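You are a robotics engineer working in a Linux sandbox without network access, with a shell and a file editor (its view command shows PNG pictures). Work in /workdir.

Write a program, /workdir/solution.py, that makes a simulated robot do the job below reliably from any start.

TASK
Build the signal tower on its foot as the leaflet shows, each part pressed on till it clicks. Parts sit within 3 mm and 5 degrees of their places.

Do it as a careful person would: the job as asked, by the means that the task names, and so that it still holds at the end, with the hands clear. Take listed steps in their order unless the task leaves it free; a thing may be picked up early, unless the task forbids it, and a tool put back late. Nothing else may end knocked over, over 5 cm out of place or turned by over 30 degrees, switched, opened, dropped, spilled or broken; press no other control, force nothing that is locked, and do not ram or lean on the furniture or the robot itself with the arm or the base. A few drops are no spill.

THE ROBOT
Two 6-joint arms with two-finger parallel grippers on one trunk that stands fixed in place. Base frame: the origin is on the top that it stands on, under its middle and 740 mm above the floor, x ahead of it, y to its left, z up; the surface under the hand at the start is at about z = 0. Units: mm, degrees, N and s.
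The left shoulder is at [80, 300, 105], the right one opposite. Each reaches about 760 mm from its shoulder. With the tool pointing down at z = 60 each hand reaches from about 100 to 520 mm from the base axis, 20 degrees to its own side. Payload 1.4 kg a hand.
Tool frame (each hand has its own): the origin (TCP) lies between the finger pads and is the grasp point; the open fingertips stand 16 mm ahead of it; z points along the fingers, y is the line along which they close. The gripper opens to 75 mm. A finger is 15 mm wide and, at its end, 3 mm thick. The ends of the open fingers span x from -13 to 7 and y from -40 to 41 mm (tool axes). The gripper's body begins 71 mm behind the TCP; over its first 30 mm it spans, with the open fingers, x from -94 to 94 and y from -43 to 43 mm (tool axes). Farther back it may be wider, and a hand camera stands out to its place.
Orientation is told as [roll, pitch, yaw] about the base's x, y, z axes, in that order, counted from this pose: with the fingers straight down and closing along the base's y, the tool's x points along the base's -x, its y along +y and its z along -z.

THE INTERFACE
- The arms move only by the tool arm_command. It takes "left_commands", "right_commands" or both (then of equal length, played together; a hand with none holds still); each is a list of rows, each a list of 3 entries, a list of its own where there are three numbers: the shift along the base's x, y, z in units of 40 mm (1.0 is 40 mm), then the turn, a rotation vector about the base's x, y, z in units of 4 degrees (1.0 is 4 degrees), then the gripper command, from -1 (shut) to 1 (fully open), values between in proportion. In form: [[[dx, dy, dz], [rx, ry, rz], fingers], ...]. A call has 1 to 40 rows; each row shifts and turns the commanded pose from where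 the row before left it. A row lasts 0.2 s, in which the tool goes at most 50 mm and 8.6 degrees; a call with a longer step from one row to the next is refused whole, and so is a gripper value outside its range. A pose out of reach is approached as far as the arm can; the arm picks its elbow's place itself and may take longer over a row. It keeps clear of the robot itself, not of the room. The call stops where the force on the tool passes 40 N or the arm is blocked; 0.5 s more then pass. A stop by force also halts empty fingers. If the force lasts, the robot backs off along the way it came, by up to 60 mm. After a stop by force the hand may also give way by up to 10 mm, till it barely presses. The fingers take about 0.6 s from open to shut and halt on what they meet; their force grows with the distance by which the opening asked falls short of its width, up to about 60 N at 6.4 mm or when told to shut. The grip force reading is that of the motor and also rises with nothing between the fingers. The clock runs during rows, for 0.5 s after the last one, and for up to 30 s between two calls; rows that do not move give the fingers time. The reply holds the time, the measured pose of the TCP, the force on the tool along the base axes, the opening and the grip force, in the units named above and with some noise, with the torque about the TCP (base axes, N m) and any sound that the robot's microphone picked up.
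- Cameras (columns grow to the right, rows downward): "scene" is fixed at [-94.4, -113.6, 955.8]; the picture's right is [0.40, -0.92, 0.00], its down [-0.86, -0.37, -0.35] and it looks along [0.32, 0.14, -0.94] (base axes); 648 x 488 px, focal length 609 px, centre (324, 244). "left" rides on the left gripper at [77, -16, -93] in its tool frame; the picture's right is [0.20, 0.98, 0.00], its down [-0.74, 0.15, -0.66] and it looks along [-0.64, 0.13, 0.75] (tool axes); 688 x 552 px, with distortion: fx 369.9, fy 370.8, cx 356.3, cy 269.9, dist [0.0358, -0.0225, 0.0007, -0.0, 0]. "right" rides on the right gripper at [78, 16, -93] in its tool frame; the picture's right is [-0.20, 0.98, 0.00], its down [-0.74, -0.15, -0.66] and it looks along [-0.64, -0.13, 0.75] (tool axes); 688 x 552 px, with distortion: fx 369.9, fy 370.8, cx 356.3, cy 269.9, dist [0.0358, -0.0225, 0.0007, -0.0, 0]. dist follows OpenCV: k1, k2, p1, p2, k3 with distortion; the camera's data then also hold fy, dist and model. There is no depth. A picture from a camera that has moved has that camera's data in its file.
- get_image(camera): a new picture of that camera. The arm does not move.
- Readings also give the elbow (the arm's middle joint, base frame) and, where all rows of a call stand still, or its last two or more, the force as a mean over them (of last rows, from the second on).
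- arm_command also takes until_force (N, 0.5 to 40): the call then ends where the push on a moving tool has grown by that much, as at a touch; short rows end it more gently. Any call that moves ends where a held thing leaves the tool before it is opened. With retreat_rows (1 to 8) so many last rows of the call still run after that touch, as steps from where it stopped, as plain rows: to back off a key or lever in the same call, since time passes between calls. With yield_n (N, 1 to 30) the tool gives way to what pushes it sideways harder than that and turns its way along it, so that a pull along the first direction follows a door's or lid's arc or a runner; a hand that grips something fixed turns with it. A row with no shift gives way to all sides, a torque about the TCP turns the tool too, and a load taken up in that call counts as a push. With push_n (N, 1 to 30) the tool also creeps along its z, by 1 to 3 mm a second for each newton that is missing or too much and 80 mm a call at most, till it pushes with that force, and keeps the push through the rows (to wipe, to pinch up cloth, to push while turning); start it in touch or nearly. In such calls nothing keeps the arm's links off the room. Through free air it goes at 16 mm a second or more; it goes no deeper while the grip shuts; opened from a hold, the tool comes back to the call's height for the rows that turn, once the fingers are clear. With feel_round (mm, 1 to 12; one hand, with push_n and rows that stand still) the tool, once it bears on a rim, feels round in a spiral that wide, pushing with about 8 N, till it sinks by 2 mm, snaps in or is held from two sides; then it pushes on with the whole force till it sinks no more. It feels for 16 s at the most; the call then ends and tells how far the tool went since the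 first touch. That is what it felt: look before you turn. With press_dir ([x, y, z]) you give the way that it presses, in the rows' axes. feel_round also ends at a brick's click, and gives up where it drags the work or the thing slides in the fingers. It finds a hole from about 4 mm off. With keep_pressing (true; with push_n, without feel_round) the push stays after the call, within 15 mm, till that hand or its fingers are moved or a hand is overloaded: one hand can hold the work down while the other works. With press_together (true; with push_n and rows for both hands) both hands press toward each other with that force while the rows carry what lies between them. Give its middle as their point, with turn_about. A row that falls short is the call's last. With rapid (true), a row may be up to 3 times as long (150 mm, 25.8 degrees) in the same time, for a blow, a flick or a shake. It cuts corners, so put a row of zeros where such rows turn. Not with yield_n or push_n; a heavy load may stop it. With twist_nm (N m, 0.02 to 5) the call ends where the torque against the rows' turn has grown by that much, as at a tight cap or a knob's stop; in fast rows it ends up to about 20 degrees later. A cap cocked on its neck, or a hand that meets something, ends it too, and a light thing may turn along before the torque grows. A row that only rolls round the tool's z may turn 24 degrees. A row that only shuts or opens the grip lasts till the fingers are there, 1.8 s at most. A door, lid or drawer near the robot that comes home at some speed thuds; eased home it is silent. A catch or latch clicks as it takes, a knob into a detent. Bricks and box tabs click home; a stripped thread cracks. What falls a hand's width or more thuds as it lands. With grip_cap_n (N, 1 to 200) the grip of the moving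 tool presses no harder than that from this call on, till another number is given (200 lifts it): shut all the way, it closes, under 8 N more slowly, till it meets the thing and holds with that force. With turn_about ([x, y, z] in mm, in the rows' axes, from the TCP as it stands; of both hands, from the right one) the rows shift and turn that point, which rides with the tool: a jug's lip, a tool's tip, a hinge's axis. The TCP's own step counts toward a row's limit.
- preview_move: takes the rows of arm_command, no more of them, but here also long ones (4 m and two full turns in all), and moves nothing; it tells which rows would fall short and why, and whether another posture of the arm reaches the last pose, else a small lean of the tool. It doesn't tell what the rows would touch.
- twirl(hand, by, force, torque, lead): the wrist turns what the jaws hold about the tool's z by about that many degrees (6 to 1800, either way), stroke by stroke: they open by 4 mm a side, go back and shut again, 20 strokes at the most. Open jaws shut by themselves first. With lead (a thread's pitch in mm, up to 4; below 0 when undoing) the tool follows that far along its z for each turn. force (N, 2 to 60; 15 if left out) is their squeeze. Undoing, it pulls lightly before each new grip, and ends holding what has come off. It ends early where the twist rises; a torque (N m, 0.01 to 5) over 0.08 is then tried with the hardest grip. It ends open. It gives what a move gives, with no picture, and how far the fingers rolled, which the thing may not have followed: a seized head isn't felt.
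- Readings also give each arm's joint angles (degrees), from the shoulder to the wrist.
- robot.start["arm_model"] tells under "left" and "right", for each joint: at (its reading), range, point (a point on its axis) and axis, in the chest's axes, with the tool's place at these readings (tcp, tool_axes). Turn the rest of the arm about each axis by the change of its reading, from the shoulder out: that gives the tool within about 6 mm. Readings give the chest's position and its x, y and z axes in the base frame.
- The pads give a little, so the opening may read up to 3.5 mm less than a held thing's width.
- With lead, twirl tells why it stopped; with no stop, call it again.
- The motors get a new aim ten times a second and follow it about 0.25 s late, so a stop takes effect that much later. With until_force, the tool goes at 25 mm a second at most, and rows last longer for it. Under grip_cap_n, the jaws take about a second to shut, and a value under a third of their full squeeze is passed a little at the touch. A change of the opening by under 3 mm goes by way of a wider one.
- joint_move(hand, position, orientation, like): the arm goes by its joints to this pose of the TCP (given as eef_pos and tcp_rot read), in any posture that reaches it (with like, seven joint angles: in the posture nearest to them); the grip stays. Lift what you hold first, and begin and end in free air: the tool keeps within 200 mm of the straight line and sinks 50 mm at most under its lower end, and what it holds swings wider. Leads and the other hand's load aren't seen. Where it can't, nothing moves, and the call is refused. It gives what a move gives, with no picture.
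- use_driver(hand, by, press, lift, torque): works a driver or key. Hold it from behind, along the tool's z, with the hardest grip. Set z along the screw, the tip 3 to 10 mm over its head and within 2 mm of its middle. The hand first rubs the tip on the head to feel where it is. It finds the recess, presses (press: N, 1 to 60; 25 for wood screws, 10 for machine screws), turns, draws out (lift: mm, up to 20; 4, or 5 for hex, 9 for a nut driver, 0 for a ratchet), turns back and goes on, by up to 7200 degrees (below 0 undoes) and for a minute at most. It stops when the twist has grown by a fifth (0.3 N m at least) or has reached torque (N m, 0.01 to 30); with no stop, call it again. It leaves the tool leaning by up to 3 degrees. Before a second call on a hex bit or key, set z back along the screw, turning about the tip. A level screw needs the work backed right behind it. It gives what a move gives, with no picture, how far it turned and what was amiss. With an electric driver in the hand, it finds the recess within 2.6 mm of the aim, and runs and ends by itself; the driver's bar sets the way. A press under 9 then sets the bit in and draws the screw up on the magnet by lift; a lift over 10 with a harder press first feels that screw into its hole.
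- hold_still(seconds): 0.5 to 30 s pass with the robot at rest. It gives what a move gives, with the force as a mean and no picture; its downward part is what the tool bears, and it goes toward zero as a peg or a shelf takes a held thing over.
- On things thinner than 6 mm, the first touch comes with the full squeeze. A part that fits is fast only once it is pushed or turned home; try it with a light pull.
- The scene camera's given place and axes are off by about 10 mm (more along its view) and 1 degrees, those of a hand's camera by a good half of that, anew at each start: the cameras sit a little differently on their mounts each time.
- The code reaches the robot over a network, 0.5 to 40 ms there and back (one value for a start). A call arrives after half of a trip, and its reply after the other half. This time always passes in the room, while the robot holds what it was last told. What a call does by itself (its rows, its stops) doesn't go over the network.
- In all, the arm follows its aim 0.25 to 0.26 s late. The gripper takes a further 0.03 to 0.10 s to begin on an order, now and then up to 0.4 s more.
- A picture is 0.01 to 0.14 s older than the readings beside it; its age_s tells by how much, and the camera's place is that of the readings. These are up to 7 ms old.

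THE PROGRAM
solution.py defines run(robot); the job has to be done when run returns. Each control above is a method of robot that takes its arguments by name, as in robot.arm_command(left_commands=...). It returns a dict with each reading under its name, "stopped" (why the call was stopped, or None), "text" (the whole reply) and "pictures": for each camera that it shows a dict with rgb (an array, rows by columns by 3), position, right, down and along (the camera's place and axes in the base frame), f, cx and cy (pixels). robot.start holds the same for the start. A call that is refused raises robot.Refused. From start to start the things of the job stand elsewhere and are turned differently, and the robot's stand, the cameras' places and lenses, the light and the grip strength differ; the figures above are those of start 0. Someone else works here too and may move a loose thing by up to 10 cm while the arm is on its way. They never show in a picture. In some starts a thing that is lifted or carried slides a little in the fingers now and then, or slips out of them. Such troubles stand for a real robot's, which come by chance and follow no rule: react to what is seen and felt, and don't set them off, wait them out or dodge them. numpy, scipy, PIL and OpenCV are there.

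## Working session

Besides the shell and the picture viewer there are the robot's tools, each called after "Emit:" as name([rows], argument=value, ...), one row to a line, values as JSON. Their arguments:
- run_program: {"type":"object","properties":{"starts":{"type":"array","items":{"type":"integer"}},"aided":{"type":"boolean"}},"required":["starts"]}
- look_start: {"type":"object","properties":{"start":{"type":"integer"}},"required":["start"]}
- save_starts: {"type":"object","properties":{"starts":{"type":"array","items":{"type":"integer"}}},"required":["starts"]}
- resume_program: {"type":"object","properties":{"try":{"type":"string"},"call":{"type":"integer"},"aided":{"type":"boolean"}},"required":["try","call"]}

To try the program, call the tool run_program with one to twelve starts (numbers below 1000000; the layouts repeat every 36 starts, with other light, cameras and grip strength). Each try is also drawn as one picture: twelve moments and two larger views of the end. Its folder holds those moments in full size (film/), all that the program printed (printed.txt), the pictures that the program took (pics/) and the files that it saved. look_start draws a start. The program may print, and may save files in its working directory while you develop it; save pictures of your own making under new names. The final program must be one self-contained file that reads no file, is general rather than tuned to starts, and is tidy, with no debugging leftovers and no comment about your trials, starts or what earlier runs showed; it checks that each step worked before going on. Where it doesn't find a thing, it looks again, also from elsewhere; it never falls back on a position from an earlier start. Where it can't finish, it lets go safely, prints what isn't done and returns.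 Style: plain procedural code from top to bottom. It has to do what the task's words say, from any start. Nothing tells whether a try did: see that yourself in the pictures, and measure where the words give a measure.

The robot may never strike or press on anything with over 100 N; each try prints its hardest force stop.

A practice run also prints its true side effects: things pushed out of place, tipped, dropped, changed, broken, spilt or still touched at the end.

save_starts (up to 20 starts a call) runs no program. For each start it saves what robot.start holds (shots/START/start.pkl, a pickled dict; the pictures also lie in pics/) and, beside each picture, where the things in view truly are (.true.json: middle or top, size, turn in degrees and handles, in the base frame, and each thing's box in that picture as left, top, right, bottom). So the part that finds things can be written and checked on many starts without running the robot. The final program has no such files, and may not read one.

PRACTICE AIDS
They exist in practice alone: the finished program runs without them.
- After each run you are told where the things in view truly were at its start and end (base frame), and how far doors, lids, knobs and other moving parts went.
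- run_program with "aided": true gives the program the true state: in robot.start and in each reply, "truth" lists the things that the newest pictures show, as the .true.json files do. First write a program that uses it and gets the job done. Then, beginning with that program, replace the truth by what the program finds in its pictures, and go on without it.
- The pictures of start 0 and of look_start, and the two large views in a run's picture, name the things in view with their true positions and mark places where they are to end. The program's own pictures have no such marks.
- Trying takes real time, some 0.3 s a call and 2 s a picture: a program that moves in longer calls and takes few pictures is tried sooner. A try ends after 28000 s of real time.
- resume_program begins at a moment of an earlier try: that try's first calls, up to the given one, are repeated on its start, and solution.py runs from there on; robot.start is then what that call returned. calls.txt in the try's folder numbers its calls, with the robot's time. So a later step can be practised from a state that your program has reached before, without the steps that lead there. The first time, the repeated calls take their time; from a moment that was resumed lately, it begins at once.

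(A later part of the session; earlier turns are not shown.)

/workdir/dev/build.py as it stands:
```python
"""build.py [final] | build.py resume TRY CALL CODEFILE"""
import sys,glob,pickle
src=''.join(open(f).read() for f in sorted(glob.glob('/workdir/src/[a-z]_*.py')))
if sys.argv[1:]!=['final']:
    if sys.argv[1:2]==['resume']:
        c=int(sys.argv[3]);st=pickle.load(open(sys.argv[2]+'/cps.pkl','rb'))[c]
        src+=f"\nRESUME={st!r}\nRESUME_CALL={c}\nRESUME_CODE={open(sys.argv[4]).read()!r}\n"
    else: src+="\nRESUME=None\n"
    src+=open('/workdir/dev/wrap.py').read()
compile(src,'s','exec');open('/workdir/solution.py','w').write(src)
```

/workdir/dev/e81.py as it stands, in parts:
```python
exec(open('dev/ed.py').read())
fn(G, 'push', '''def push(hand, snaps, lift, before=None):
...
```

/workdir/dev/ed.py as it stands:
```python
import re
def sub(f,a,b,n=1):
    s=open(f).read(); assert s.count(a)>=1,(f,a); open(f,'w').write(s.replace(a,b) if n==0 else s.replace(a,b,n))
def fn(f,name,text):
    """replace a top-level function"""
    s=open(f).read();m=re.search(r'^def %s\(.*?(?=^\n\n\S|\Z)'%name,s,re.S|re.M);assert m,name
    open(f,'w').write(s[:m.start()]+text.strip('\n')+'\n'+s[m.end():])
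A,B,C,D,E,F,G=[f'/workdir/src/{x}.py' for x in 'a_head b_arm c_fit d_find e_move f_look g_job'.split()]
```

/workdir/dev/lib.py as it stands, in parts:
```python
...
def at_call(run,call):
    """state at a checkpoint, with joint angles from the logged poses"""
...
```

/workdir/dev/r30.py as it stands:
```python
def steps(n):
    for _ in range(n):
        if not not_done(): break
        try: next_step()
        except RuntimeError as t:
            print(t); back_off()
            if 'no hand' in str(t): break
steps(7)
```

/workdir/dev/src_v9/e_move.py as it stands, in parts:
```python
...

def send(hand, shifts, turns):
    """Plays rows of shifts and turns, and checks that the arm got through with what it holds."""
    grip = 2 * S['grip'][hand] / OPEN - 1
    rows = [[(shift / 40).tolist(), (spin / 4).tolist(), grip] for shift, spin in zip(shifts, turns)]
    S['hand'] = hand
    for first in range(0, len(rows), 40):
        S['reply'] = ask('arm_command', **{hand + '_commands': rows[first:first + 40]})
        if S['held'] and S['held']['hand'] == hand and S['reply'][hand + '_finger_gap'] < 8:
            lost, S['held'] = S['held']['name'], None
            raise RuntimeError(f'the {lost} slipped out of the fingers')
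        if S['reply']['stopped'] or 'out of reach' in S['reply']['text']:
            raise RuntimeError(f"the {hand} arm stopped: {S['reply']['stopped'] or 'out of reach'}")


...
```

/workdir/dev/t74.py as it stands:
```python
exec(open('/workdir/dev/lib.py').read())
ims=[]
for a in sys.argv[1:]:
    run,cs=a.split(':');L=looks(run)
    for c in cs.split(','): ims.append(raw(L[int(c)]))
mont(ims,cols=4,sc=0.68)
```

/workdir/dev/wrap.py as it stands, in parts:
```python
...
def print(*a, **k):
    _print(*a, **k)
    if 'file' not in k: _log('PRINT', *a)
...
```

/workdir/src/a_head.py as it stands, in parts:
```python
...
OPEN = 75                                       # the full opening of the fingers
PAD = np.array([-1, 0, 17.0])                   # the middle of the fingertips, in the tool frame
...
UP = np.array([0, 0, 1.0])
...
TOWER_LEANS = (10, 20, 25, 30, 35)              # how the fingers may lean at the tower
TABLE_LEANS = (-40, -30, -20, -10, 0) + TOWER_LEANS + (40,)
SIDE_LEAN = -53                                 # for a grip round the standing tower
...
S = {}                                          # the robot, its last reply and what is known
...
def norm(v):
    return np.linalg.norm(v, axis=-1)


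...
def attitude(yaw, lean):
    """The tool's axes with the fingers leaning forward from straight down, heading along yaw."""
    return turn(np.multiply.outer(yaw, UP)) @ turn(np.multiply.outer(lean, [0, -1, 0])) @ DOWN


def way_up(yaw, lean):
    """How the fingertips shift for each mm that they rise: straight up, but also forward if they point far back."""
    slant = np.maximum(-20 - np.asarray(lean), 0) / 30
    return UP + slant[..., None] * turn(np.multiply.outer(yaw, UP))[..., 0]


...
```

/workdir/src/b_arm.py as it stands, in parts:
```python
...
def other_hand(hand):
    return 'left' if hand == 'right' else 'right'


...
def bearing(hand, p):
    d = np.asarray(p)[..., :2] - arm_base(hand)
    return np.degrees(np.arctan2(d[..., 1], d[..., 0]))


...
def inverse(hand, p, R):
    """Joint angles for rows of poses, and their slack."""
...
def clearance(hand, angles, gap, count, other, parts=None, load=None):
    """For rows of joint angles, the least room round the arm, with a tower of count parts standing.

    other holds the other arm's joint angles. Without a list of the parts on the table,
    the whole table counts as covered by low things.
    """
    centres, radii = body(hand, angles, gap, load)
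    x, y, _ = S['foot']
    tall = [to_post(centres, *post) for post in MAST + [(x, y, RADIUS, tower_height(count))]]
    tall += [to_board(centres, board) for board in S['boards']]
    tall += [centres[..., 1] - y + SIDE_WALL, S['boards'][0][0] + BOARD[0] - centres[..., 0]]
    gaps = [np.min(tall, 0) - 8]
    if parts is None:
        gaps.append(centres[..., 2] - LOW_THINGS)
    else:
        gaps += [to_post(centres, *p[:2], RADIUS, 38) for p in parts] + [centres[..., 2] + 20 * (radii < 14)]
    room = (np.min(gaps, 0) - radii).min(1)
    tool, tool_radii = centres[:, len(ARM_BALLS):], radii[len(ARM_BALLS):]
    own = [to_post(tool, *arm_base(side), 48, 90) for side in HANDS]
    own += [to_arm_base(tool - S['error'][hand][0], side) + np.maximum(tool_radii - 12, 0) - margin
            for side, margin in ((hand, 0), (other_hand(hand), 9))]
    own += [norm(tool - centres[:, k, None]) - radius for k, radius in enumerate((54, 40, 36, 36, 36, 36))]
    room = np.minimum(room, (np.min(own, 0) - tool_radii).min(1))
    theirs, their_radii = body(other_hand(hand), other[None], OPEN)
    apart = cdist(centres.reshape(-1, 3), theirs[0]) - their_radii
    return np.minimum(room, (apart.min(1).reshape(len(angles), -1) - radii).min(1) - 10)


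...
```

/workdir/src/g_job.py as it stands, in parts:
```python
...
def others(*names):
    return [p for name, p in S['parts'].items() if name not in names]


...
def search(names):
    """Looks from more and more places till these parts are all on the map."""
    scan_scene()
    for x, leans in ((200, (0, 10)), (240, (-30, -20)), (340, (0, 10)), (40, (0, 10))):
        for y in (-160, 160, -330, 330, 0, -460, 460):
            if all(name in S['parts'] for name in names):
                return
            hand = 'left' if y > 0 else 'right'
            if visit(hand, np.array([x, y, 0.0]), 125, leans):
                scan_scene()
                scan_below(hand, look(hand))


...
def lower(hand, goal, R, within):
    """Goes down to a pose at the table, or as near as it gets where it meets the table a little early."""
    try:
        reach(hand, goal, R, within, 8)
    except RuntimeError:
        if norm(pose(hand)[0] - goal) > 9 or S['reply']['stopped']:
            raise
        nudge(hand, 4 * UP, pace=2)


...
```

```bash
cd /workdir; export OMP_NUM_THREADS=1; (python3 dev/tplan.py 0 > /tmp/p0 & python3 dev/tplan.py 1 > /tmp/p1; wait); sort -n /tmp/p0 /tmp/p1 > /tmp/pold
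python3 - <<'E'
exec(open('dev/ed.py').read())
sub(B,"((hand, 0), (other_hand(hand), 9))","((hand, 3), (other_hand(hand), 9))")
E
(python3 dev/tplan.py 0 > /tmp/p0 & python3 dev/tplan.py 1 > /tmp/p1; wait); sort -n /tmp/p0 /tmp/p1 > /tmp/pnew; diff <(sed 's/ [0-9]*s$//' /tmp/pold) <(sed 's/ [0-9]*s$//' /tmp/pnew) | grep '^[<>]' | sort -k2,2n -s| cut -c1-220; grep -c NONE /tmp/pnew; grep -- '-[34]0/' /tmp/pnew | cut -c1-200;  python3 dev/build.py resume runs/062_start300 45 dev/r30.py
```

```text
< 0 [1r40/13 [34,-101]>[300,-280]] l20/53 r20/58 l20/58 l30/40 l20/57 r30/45 r20/50 r25/49 r35/47
> 0 [1r40/13 [34,-101]>[300,-280]] l20/53 r20/58 l20/58 l30/40 l20/57 r30/43 r20/50 r25/49 r35/47
< 2 r25/46 r10/45 r20/60 r20/49 r25/39 r20/47 r20/53 r35/39 r30/39
> 2 r25/46 r10/43 r20/60 r20/49 r25/39 r20/47 r20/53 r35/39 r30/39
< 5 r20/50 l20/48 l20/58 r20/54 r20/56 l35/35 r30/51 r30/45 l35/50
> 5 r20/50 l20/48 l20/58 r20/54 r20/56 l35/35 r25/51 r30/45 l35/50
< 18 [7r-10/8 [162,-249]>[240,-300]] l20/49 r10/31 r20/46 l20/53 l20/53 l25/45 r20/54 r20/44 r30/43
> 18 [7r-10/8 [162,-249]>[240,-300]] l20/49 r10/31 r20/46 l20/53 l20/53 l25/45 r20/54 r20/44 r35/43
< 22 [1r0/11 [187,-315]>[180,0]] l20/51 r20/60 r10/48 l25/44 r20/55 r30/44 r20/46 r20/47 r25/28
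> 22 [1r0/11 [187,-315]>[180,0]] l20/51 r20/60 r10/48 l25/44 r20/55 r30/42 r20/46 r20/47 r25/28
< 23 [1r-10/5 [169,-258]>[400,-300]] l20/51 r20/60 r20/61 r30/44 r20/52 r20/48 r20/51 r20/47 r25/45
> 23 [1r-10/5 [169,-258]>[400,-300]] l20/51 r20/60 r20/61 r30/44 r20/52 r20/48 r20/51 r20/47 r25/44
< 24 [3l-10/-2 [153,241]>[140,140]] [8l-20/9 [153,398]>[380,-40]] l20/50 l20/60 l20/60 r20/50 r25/54 l20/51 r25/45 l30/49 r35/49
> 24 [3l-10/-2 [153,241]>[140,140]] [8l-20/9 [153,398]>[380,-40]] l20/50 l20/60 l20/60 r20/50 r25/54 l20/51 r25/43 l30/49 r35/49
< 34 [3l-20/13 [174,337]>[340,-100]] l10/39 l20/49 l20/43 r20/52 r25/54 l20/50 l35/45 l25/43 l25/49
> 34 [3l-20/13 [174,337]>[340,-100]] l20/39 l20/49 l20/43 r20/52 r25/54 l20/50 l35/45 l25/43 l25/49
< 35 [3l-20/10 [173,326]>[240,220]] r20/53 l20/57 l30/45 l20/52 l30/40 l20/51 r30/51 r35/43 l35/50
> 35 [3l-20/10 [173,326]>[240,220]] r20/53 l20/57 l30/45 l20/51 l30/40 l20/51 r30/51 r35/43 l35/50
0
4 [6r-30/4 [136,-223]>[400,-200]] r20/52 r20/57 r20/61 r20/55 r20/59 l35/43 r20/53 r20/49 r35/35 8s
12 l10/32 r-30/-8 l20/45 l20/53 r20/58 r30/28 r25/49 r20/42 l35/50 7s
26 [1r-30/6 [170,-306]>[240,-300]] r20/53 r20/55 r20/59 l30/36 r10/27 r20/48 l35/23 r20/49 r25/50 7s
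```

Emit:
resume_program(try="062_start300", call=45, aided=true)

```text
start 300: the program ran to its end; ended at 163 s after 65 calls; force stops 0; side effects: none; picture: runs/066_start300/film.png
truly, at the start (base frame, mm): black terminal base middle [185.0, 224.0, 15.0], turned -148.0 degrees; green lamp unit middle [137.0, -241.0, 19.0], turned 2.0 degrees; green lens middle [-1.0, 141.0, 19.0], turned 143.0 degrees; yellow lamp unit middle [279.0, 221.0, 19.0], turned -100.0 degrees; yellow lens middle [350.0, -174.0, 19.0], turned 56.0 degrees; red lamp unit middle [118.0, -34.0, 19.0], turned 70.0 degrees; red lens middle [261.0, -203.0, 19.0], turned -89.0 degrees; grey buzzer middle [104.0, -120.0, 14.0], turned 159.0 degrees; white top cap middle [280.0, 83.0, 9.0], turned -134.0 degrees; orange finger pin middle [270.0, 355.0, 24.0], turned -90.0 degrees; orange finger pin middle [270.0, 395.0, 24.0], turned -90.0 degrees; brass air fitting middle [175.0, 458.0, 20.0], turned -90.0 degrees; leaflet middle [528.0, -24.0, 133.0], turned -87.0 degrees; leaflet middle [499.0, 620.0, 133.0], turned -90.0 degrees
truly, at the end (base frame, mm): black terminal base middle [230.0, -80.0, 41.0], turned 131.0 degrees; green lamp unit middle [104.0, -254.0, 19.0], turned 46.0 degrees; green lens middle [-1.0, 141.0, 19.0], turned 143.0 degrees; yellow lamp unit middle [279.0, 221.0, 19.0], turned -100.0 degrees; yellow lens middle [350.0, -174.0, 19.0], turned 56.0 degrees; red lamp unit middle [118.0, -34.0, 19.0], turned 70.0 degrees; red lens middle [261.0, -203.0, 19.0], turned -89.0 degrees; grey buzzer middle [104.0, -120.0, 14.0], turned 159.0 degrees; white top cap middle [280.0, 83.0, 9.0], turned -134.0 degrees; orange finger pin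 middle [270.0, 355.0, 24.0], turned -90.0 degrees; orange finger pin middle [270.0, 395.0, 24.0], turned -90.0 degrees; orange finger pin middle [270.0, 435.0, 24.0], turned -90.0 degrees; brass air fitting middle [175.0, 412.0, 20.0], turned -90.0 degrees; orange finger pin middle [270.0, 475.0, 24.0], turned -90.0 degrees; brass air fitting middle [175.0, 458.0, 20.0], turned -90.0 degrees; leaflet middle [499.0, 620.0, 133.0], turned -90.0 degrees
the green lamp is not where it was
[51] right hand out of reach, approached as far as the arm can: row 4 (row 4: joint 4 at its end (1 is at the shoulder); short by 4.0 mm and 0.0 degrees)
[99] right hand out of reach, approached as far as the arm can: row 1 (row 1: the arm would meet the robot's body; short by 7.0 mm and 0.0 degrees)
the fingers did not close on the green lamp
the green lamp is not where it was
[108] right hand out of reach, approached as far as the arm can: row 4 (row 4: joint 4 at its end (1 is at the shoulder); short by 8.0 mm and 0.0 degrees)
no hand can get at the green lamp
END built 1 snaps 1 pops 0 calls 110 pics 29 real 147 cpu 25
```

```bash
cd /workdir; W=190 dev/lg 066_start300 88 110 'PARK' | head -80; python3 dev/t74.py 066_start300:92,96,98,100,102,106
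```

```text
[88]    mv r 20 [-32.5,-17.5,-46.3] > [237.9,-315.7,143.5] [-1.2,18.9,110.2] F [1.4,0.0,2.0] g 75.0
[89]    pic scene
[90]    pic right ('black ter', [230.0, -80.0, 41.0], 26.0, 0)
[90] PICK right green lamp -55.9 -30
[90] TRAVEL right [154.5,-345.0,68.0] -55.9 -30
[91]    mv r 29 [-78.5,-27.9,-58.4] > [159.4,-346.4,84.1] [-0.3,29.4,-54.5] F [-0.1,0.2,0.5] g 75.0
[92]    pic right ('black ter', [230.0, -80.0, 41.0], 26.0, 0)
[92]   locate (36, 6) share 0.93 13.9 d [-6.2,-0.1,-5.5] tilt [-0.6,-0.6]
[92]   locate (16, 6) share 0.76 11.0 d [0.9,1.2,-10.5] tilt [-1.8,-2.7]
[92]   locate (16, 6) share 0.77 10.7 d [0.9,1.8,-18.8] tilt [-1.6,-3.1]
[92]   locate (16, 6) share 0.96 11.9 d [0.2,0.0,-9.5] tilt [-0.7,-0.3]
[92]   locate (16, 6) share 0.98 7.0 d [-0.4,-0.1,-2.1] tilt [-0.2,0.0]
[92]   see_part green lamp [135.6,-328.4,0.0] err [-0.6,-7.7,3.6] bend [-0.1,0.5,0.8]
[93]    mv r 1 [-6.3,0.6,0.0] > [154.0,-345.9,84.2] [0.0,29.8,-55.8] F [1.4,-1.0,0.1] g 75.0
[94]    mv r 2 [-5.5,6.9,-24.5] > [147.2,-336.5,61.7] [0.4,29.7,-54.8] F [-0.3,-0.2,1.7] g 75.0
[95]    mv r 2 [0.9,-1.8,-1.4] > [148.0,-338.0,60.0] [0.4,29.9,-55.1] F [-2.1,1.9,-0.4] g 75.0
[96]    pic right ('black ter', [230.0, -80.0, 41.0], 26.0, 0)
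[96]   locate (6, 2) share 0.87 12.6 d [0.3,-0.6,-0.2] tilt [-0.2,0.1]
[96]   see_part green lamp [135.7,-329.0,0.0] err [-0.6,-7.7,3.7] bend [-0.1,0.7,0.8]
[97]    mv r 3 [-6.5,9.0,-38.7] > [141.4,-330.6,21.9] [0.7,29.2,-54.5] F [-0.5,-1.0,1.6] g 75.0
[98]    pic right ('black ter', [230.0, -80.0, 41.0], 26.0, 0)
[98]   locate (6, 2) share 0.85 11.4 d [-0.2,0.2,0.2] tilt [-0.1,0.0]
[98]   see_part green lamp [135.4,-328.8,0.0] err [-0.6,-7.7,3.5] bend [0.0,0.7,0.9]
[98] GRASP right green lamp [135.4,-328.8,0.0] 4.8
[99]    mv r 1 [-1.1,3.2,-5.5] > [141.4,-330.6,21.9] [0.7,29.2,-54.5] F [-0.2,-0.1,1.2] g 75.0 right hand out of reach, approached as far as the arm can: row 1 (row 1: the arm would meet the
[99] PRINT [99] right hand out of reach, approached as far as the arm can: row 1 (row 1: the arm would meet the robot's body; short by 7.0 mm and 0.0 degrees)
[100]    mv r 3 [0.0,0.0,4.0] > [141.8,-330.7,24.1] [0.7,29.0,-54.6] F [-0.6,-0.2,-1.4] g 75.0
[101]    mv r 3 [0.0,0.0,0.0] > [141.8,-330.3,25.4] [0.8,29.0,-54.5] F [0.6,-0.8,0.4] g 0.0
[101] PRINT the fingers did not close on the green lamp
[101] BACK_OFF
[102]    mv r 3 [0.0,0.0,0.0] > [141.7,-330.4,25.4] [0.8,29.0,-54.6] F [-0.7,0.2,0.4] g 75.0
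[103]    mv r 6 [0.0,0.0,50.0] > [142.6,-330.6,72.5] [0.9,28.9,-54.6] F [-0.1,-0.2,-0.7] g 75.0
[103] STEP built 1 snaps 1 pops 0
[103] SEARCH ['green lamp']
[104]    pic scene
[104] PICK right green lamp -58.4 -30
[104] TRAVEL right [146.4,-346.7,68.0] -58.4 -30
[105]    mv r 1 [8.4,-15.0,7.2] > [150.4,-345.0,79.6] [0.8,29.1,-57.2] F [-1.6,1.7,-1.2] g 75.0
[106]    pic right ('black ter', [230.0, -80.0, 41.0], 26.0, 0)
[106]   locate (36, 6) share 0.10 2.4 d [-12.2,17.3,11.3] tilt [0.1,-0.1]
[106] PRINT the green lamp is not where it was
[106] BACK_OFF
[107]    mv r 3 [0.0,0.0,0.0] > [150.5,-345.1,79.6] [0.8,29.1,-57.2] F [-1.0,1.4,-0.4] g 75.0
[108]    mv r 6 [0.0,0.0,50.0] > [151.2,-344.5,105.5] [0.8,29.3,-57.0] F [-0.2,-0.4,-1.5] g 75.0 right hand out of reach, approached as far as the arm can: row 4 (row 4: joint 4 at its end (
[108] PRINT [108] right hand out of reach, approached as far as the arm can: row 4 (row 4: joint 4 at its end (1 is at the shoulder); short by 8.0 mm and 0.0 degrees)
[108] STEP built 1 snaps 1 pops 0
[108] SEARCH ['green lamp']
[109]    pic scene
[109] PRINT no hand can get at the green lamp
[109] BACK_OFF
[110]    mv r 3 [0.0,0.0,0.0] > [151.2,-344.6,105.6] [0.8,29.2,-57.0] F [-0.6,1.3,-1.6] g 75.0Traceback (most recent call last):
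  File "/workdir/dev/t74.py", line 5, in <module>
    for c in cs.split(','): ims.append(raw(L[int(c)]))
                                           ~^^^^^^^^
KeyError: 100
```

View /workdir/runs/066_start300/film.png

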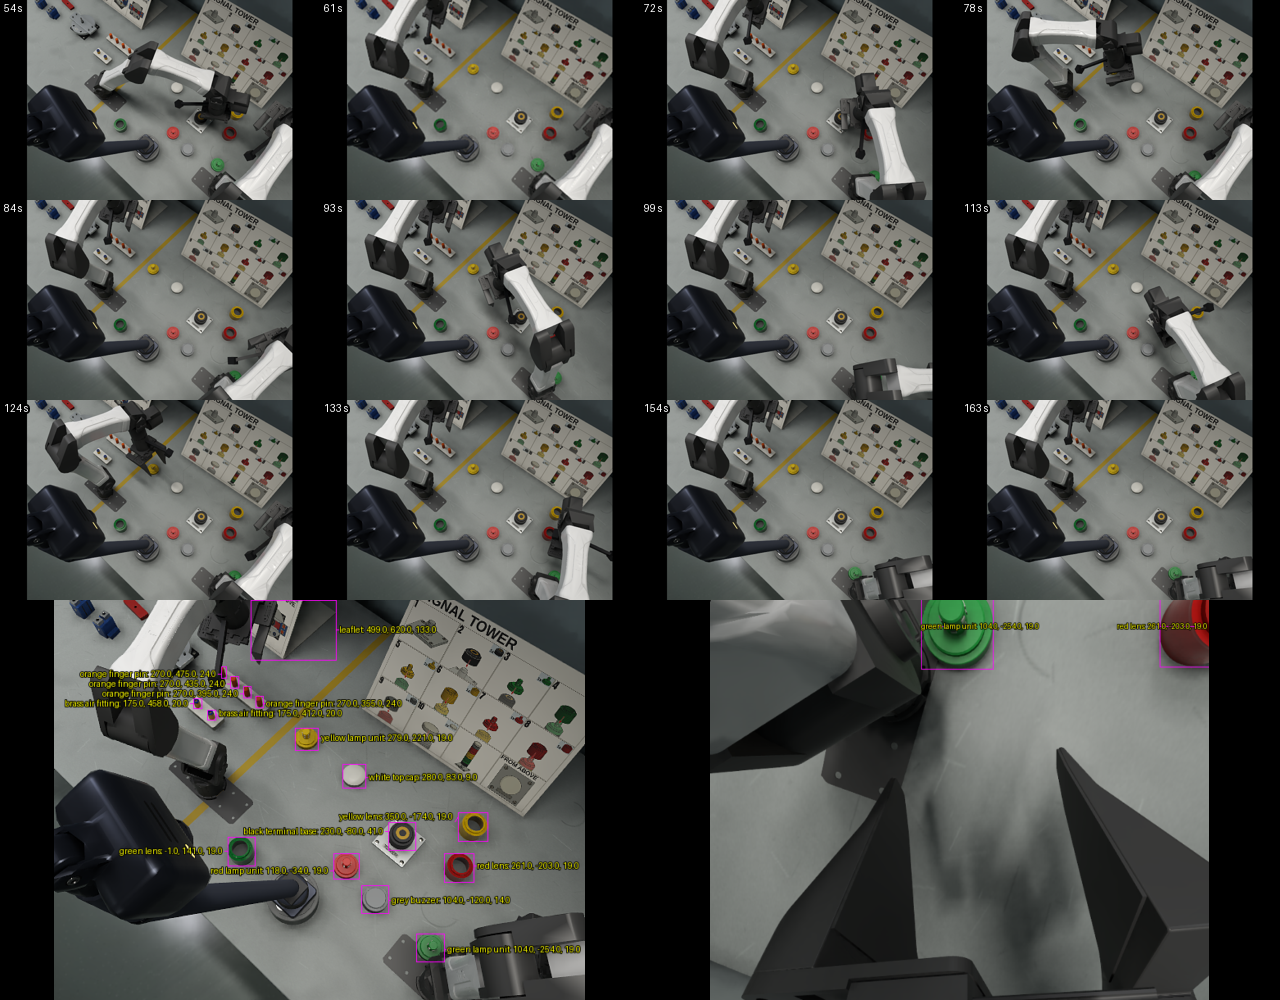

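```bash
cd /workdir; cat > dev/t84.py <<'E'
exec(open('/workdir/dev/lib.py').read())
at_call('066_start300',98);S['failed']=[]
hand='right';place=np.array([135.4,-328.8,0]);name='green lamp'
for lean in (-45,-40,-35,-30):
  print(lean,end=' ')
  for sw in (-45,-37.5,-30,-22.5,-15,-7.5,0):
    yaw=bearing(hand,place)+sw;R=attitude(yaw,lean);o=[]
    for h in (4,68):
        tips=place+4*UP+(h-4)*way_up(yaw,lean);a,sl=inverse(hand,(tips-R@PAD)[None],R[None])
        o.append('%d/%d'%(clearance(hand,a,OPEN,1,S['park']['left'],others(name))[0],sl[0]))
    print('%14s'%' '.join(o),end='|')
  print()
E
python3 dev/t84.py
```

```text
-45    -3/20 -22/0|    -1/19 -6/0|     1/18 12/0|    1/18 25/-1|    1/17 23/-1|    0/17 21/-1|   -2/17 20/-1|
-40      -3/21 0/3|    -1/21 14/2|     1/20 24/2|     1/20 22/1|    -1/19 20/1|    -4/19 19/1|    -7/19 17/1|
-35     -4/23 14/5|    -1/22 19/5|    -1/22 17/4|    -4/21 15/4|    -8/21 12/4|   -11/21 10/4|    -14/21 8/3|
-30     -6/24 10/7|    -1/24 14/6|    -6/23 13/6|    -10/23 9/6|    -15/23 5/6|    -19/23 2/6|    -23/22 0/6|
```

```bash
cd /workdir; python3 - <<'E'
exec(open('dev/ed.py').read())
sub(A,"(-40, -30, -20, -10, 0)","(-36, -28, -20, -10, 0)")
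sub(B,"""    own += [norm(tool - centres[:, k, None]) - radius for k, radius in enumerate((54, 40, 36, 36, 36, 36))]
""","""    own += [norm(tool - centres[:, k, None]) - radius + np.clip(tool_radii - 20, 0, 6)
            for k, radius in enumerate((54, 40, 36, 36, 36, 36))]
""")
sub(E,'''def send(hand, shifts, turns):''','''def halted():
    """Why the last call ended short of its aim, if it did."""
    return S['reply']['stopped'] or 'out of reach' in S['reply']['text'] and 'out of reach'


def send(hand, shifts, turns):''')
sub(E,'''        if S['reply']['stopped'] or 'out of reach' in S['reply']['text']:
            raise RuntimeError(f"the {hand} arm stopped: {S['reply']['stopped'] or 'out of reach'}")''','''        if halted():
            raise RuntimeError(f'the {hand} arm stopped: {halted()}')''')
sub(G,"> 9 or S['reply']['stopped']:","> 9 or halted():")
sub(G,"(240, (-30, -20))","(240, (-28, -20))")
E
python3 dev/t84.py; export OMP_NUM_THREADS=1; (python3 dev/tplan.py 0 > /tmp/p0 & python3 dev/tplan.py 1 > /tmp/p1; wait); sort -n /tmp/p0 /tmp/p1 > /tmp/pnew; grep -c NONE /tmp/pnew; grep -- '\[\|[lr]-' /tmp/pnew | cut -c1-200;  python3 dev/build.py resume runs/062_start300 45 dev/r30.py
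```

```text
-45    -3/20 -22/0|    -1/19 -6/0|     1/18 12/0|    1/18 31/-1|    1/17 29/-1|    1/17 27/-1|    1/17 26/-1|
-40      -3/21 0/3|    -1/21 14/2|     1/20 30/2|     4/20 28/1|     4/19 26/1|     1/19 25/1|    -1/19 23/1|
-35     -4/23 14/5|    -1/22 19/5|     0/22 23/4|     1/21 21/4|    -2/21 18/4|    -5/21 16/4|    -8/21 14/3|
-30     -6/24 10/7|    -1/24 14/6|     0/23 18/6|    -4/23 15/6|    -9/23 11/6|    -13/23 8/6|    -17/22 5/6|
0
0 [1r40/13 [34,-101]>[300,-280]] l20/53 r20/60 l20/58 l30/40 l20/57 r30/43 r20/50 r25/49 r35/47 9s
3 [3l0/22 [195,292]>[360,40]] l20/53 r10/53 l20/59 l20/53 l30/39 r20/47 r30/54 r30/49 r30/49 9s
4 [6r-20/4 [136,-223]>[220,160]] r20/52 r20/57 r20/61 r20/55 r20/59 l35/43 r20/51 r20/49 r35/35 9s
9 [7r0/12 [146,-209]>[380,-20]] r20/51 r20/60 l25/55 l25/47 r20/58 r25/46 r20/53 r20/46 r25/50 9s
12 l10/32 r-10/-8 l20/51 l20/53 r20/58 r30/28 r20/51 r20/43 l35/50 8s
14 [2l-10/19 [173,250]>[300,140]] l20/52 r0/-1 l20/61 r20/55 l25/57 r20/46 r20/50 r30/49 l30/47 9s
15 [8l-28/-2 [148,251]>[280,240]] r20/53 r20/58 r20/60 l20/50 l30/29 l20/48 l30/54 r30/49 l30/47 10s
16 l-10/11 r20/60 l20/61 l20/55 r30/37 l25/44 l30/52 r30/46 l35/50 7s
18 [7r-28/9 [162,-249]>[220,180]] l20/50 r20/32 r20/46 l20/53 l20/53 l30/41 r25/54 l30/45 r35/43 9s
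19 [6r0/19 [156,-208]>[380,-280]] r20/53 r20/57 r20/60 r20/37 l20/57 r25/51 r30/54 r35/44 l35/46 9s
20 [7l20/36 [377,-41]>[280,180]] l20/53 r20/57 l20/61 l10/21 r25/56 l25/44 r20/48 l30/48 r35/47 9s
22 [1r0/11 [187,-315]>[180,0]] l20/51 r20/60 r10/48 l25/44 r20/55 r30/42 r20/46 r20/47 r25/28 8s
23 [1r-10/5 [169,-258]>[400,-300]] l20/51 r20/60 r20/61 r30/44 r20/52 r20/48 r20/51 r20/47 r25/44 8s
24 [3l-20/-1 [153,241]>[140,140]] [8l-10/15 [153,398]>[380,-40]] l20/50 l20/60 l20/60 r20/50 r25/54 l20/51 r25/43 l30/49 r35/49 10s
25 [3l40/11 [30,104]>[180,-20]] r20/53 r10/50 r20/38 r20/55 r20/57 r20/51 r20/53 r20/49 r35/26 8s
26 [1r-28/7 [170,-306]>[240,-300]] r20/53 r20/57 r20/59 l30/36 r10/27 r20/48 r20/29 r20/49 r25/50 8s
34 [3l-10/15 [174,337]>[340,-80]] l10/43 l20/49 l20/45 l20/54 r25/54 l20/50 l35/45 l25/43 l25/49 8s
35 [3l-10/11 [173,326]>[240,220]] r20/53 l20/57 l30/45 l20/51 l30/40 l20/51 r30/51 r35/43 l35/50 8s
```

Emit:
resume_program(try="062_start300", call=45, aided=true)

```text
start 300: the program ran to its end; ended at 213 s after 113 calls; force stops 0; side effects: none; picture: runs/067_start300/film.png
truly, at the start (base frame, mm): black terminal base middle [185.0, 224.0, 15.0], turned -148.0 degrees; green lamp unit middle [137.0, -241.0, 19.0], turned 2.0 degrees; green lens middle [-1.0, 141.0, 19.0], turned 143.0 degrees; yellow lamp unit middle [279.0, 221.0, 19.0], turned -100.0 degrees; yellow lens middle [350.0, -174.0, 19.0], turned 56.0 degrees; red lamp unit middle [118.0, -34.0, 19.0], turned 70.0 degrees; red lens middle [261.0, -203.0, 19.0], turned -89.0 degrees; grey buzzer middle [104.0, -120.0, 14.0], turned 159.0 degrees; white top cap middle [280.0, 83.0, 9.0], turned -134.0 degrees; orange finger pin middle [270.0,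 355.0, 24.0], turned -90.0 degrees; orange finger pin middle [270.0, 395.0, 24.0], turned -90.0 degrees; brass air fitting middle [175.0, 458.0, 20.0], turned -90.0 degrees; leaflet middle [528.0, -24.0, 133.0], turned -87.0 degrees; leaflet middle [499.0, 620.0, 133.0], turned -90.0 degrees
truly, at the end (base frame, mm): black terminal base middle [230.0, -80.0, 41.0], turned 131.0 degrees; green lamp unit middle [230.0, -80.0, 69.0], turned -15.0 degrees; green lens middle [230.0, -80.0, 82.0], turned 157.0 degrees; yellow lamp unit middle [279.0, 221.0, 19.0], turned -100.0 degrees; yellow lens middle [350.0, -174.0, 19.0], turned 56.0 degrees; red lamp unit middle [118.0, -34.0, 19.0], turned 70.0 degrees; red lens middle [261.0, -203.0, 19.0], turned -89.0 degrees; grey buzzer middle [104.0, -120.0, 14.0], turned 159.0 degrees; white top cap middle [280.0, 83.0, 9.0], turned -134.0 degrees; leaflet middle [528.0, -24.0, 133.0], turned -87.0 degrees
the green lamp is not where it was
[51] right hand out of reach, approached as far as the arm can: row 4 (row 4: joint 4 at its end (1 is at the shoulder); short by 11.0 mm and 0.0 degrees)
[96] right hand out of reach, approached as far as the arm can: row 3 (row 3: the arm would meet the robot's body; short by 12.0 mm and 0.0 degrees)
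the right arm stopped: out of reach
END built 3 snaps 2 pops 0 calls 158 pics 44 real 231 cpu 30
```

```bash
cd /workdir; python3 dev/build.py; rm -rf dev/src_v10; cp -r src dev/src_v10
```

```text
(no output)
```

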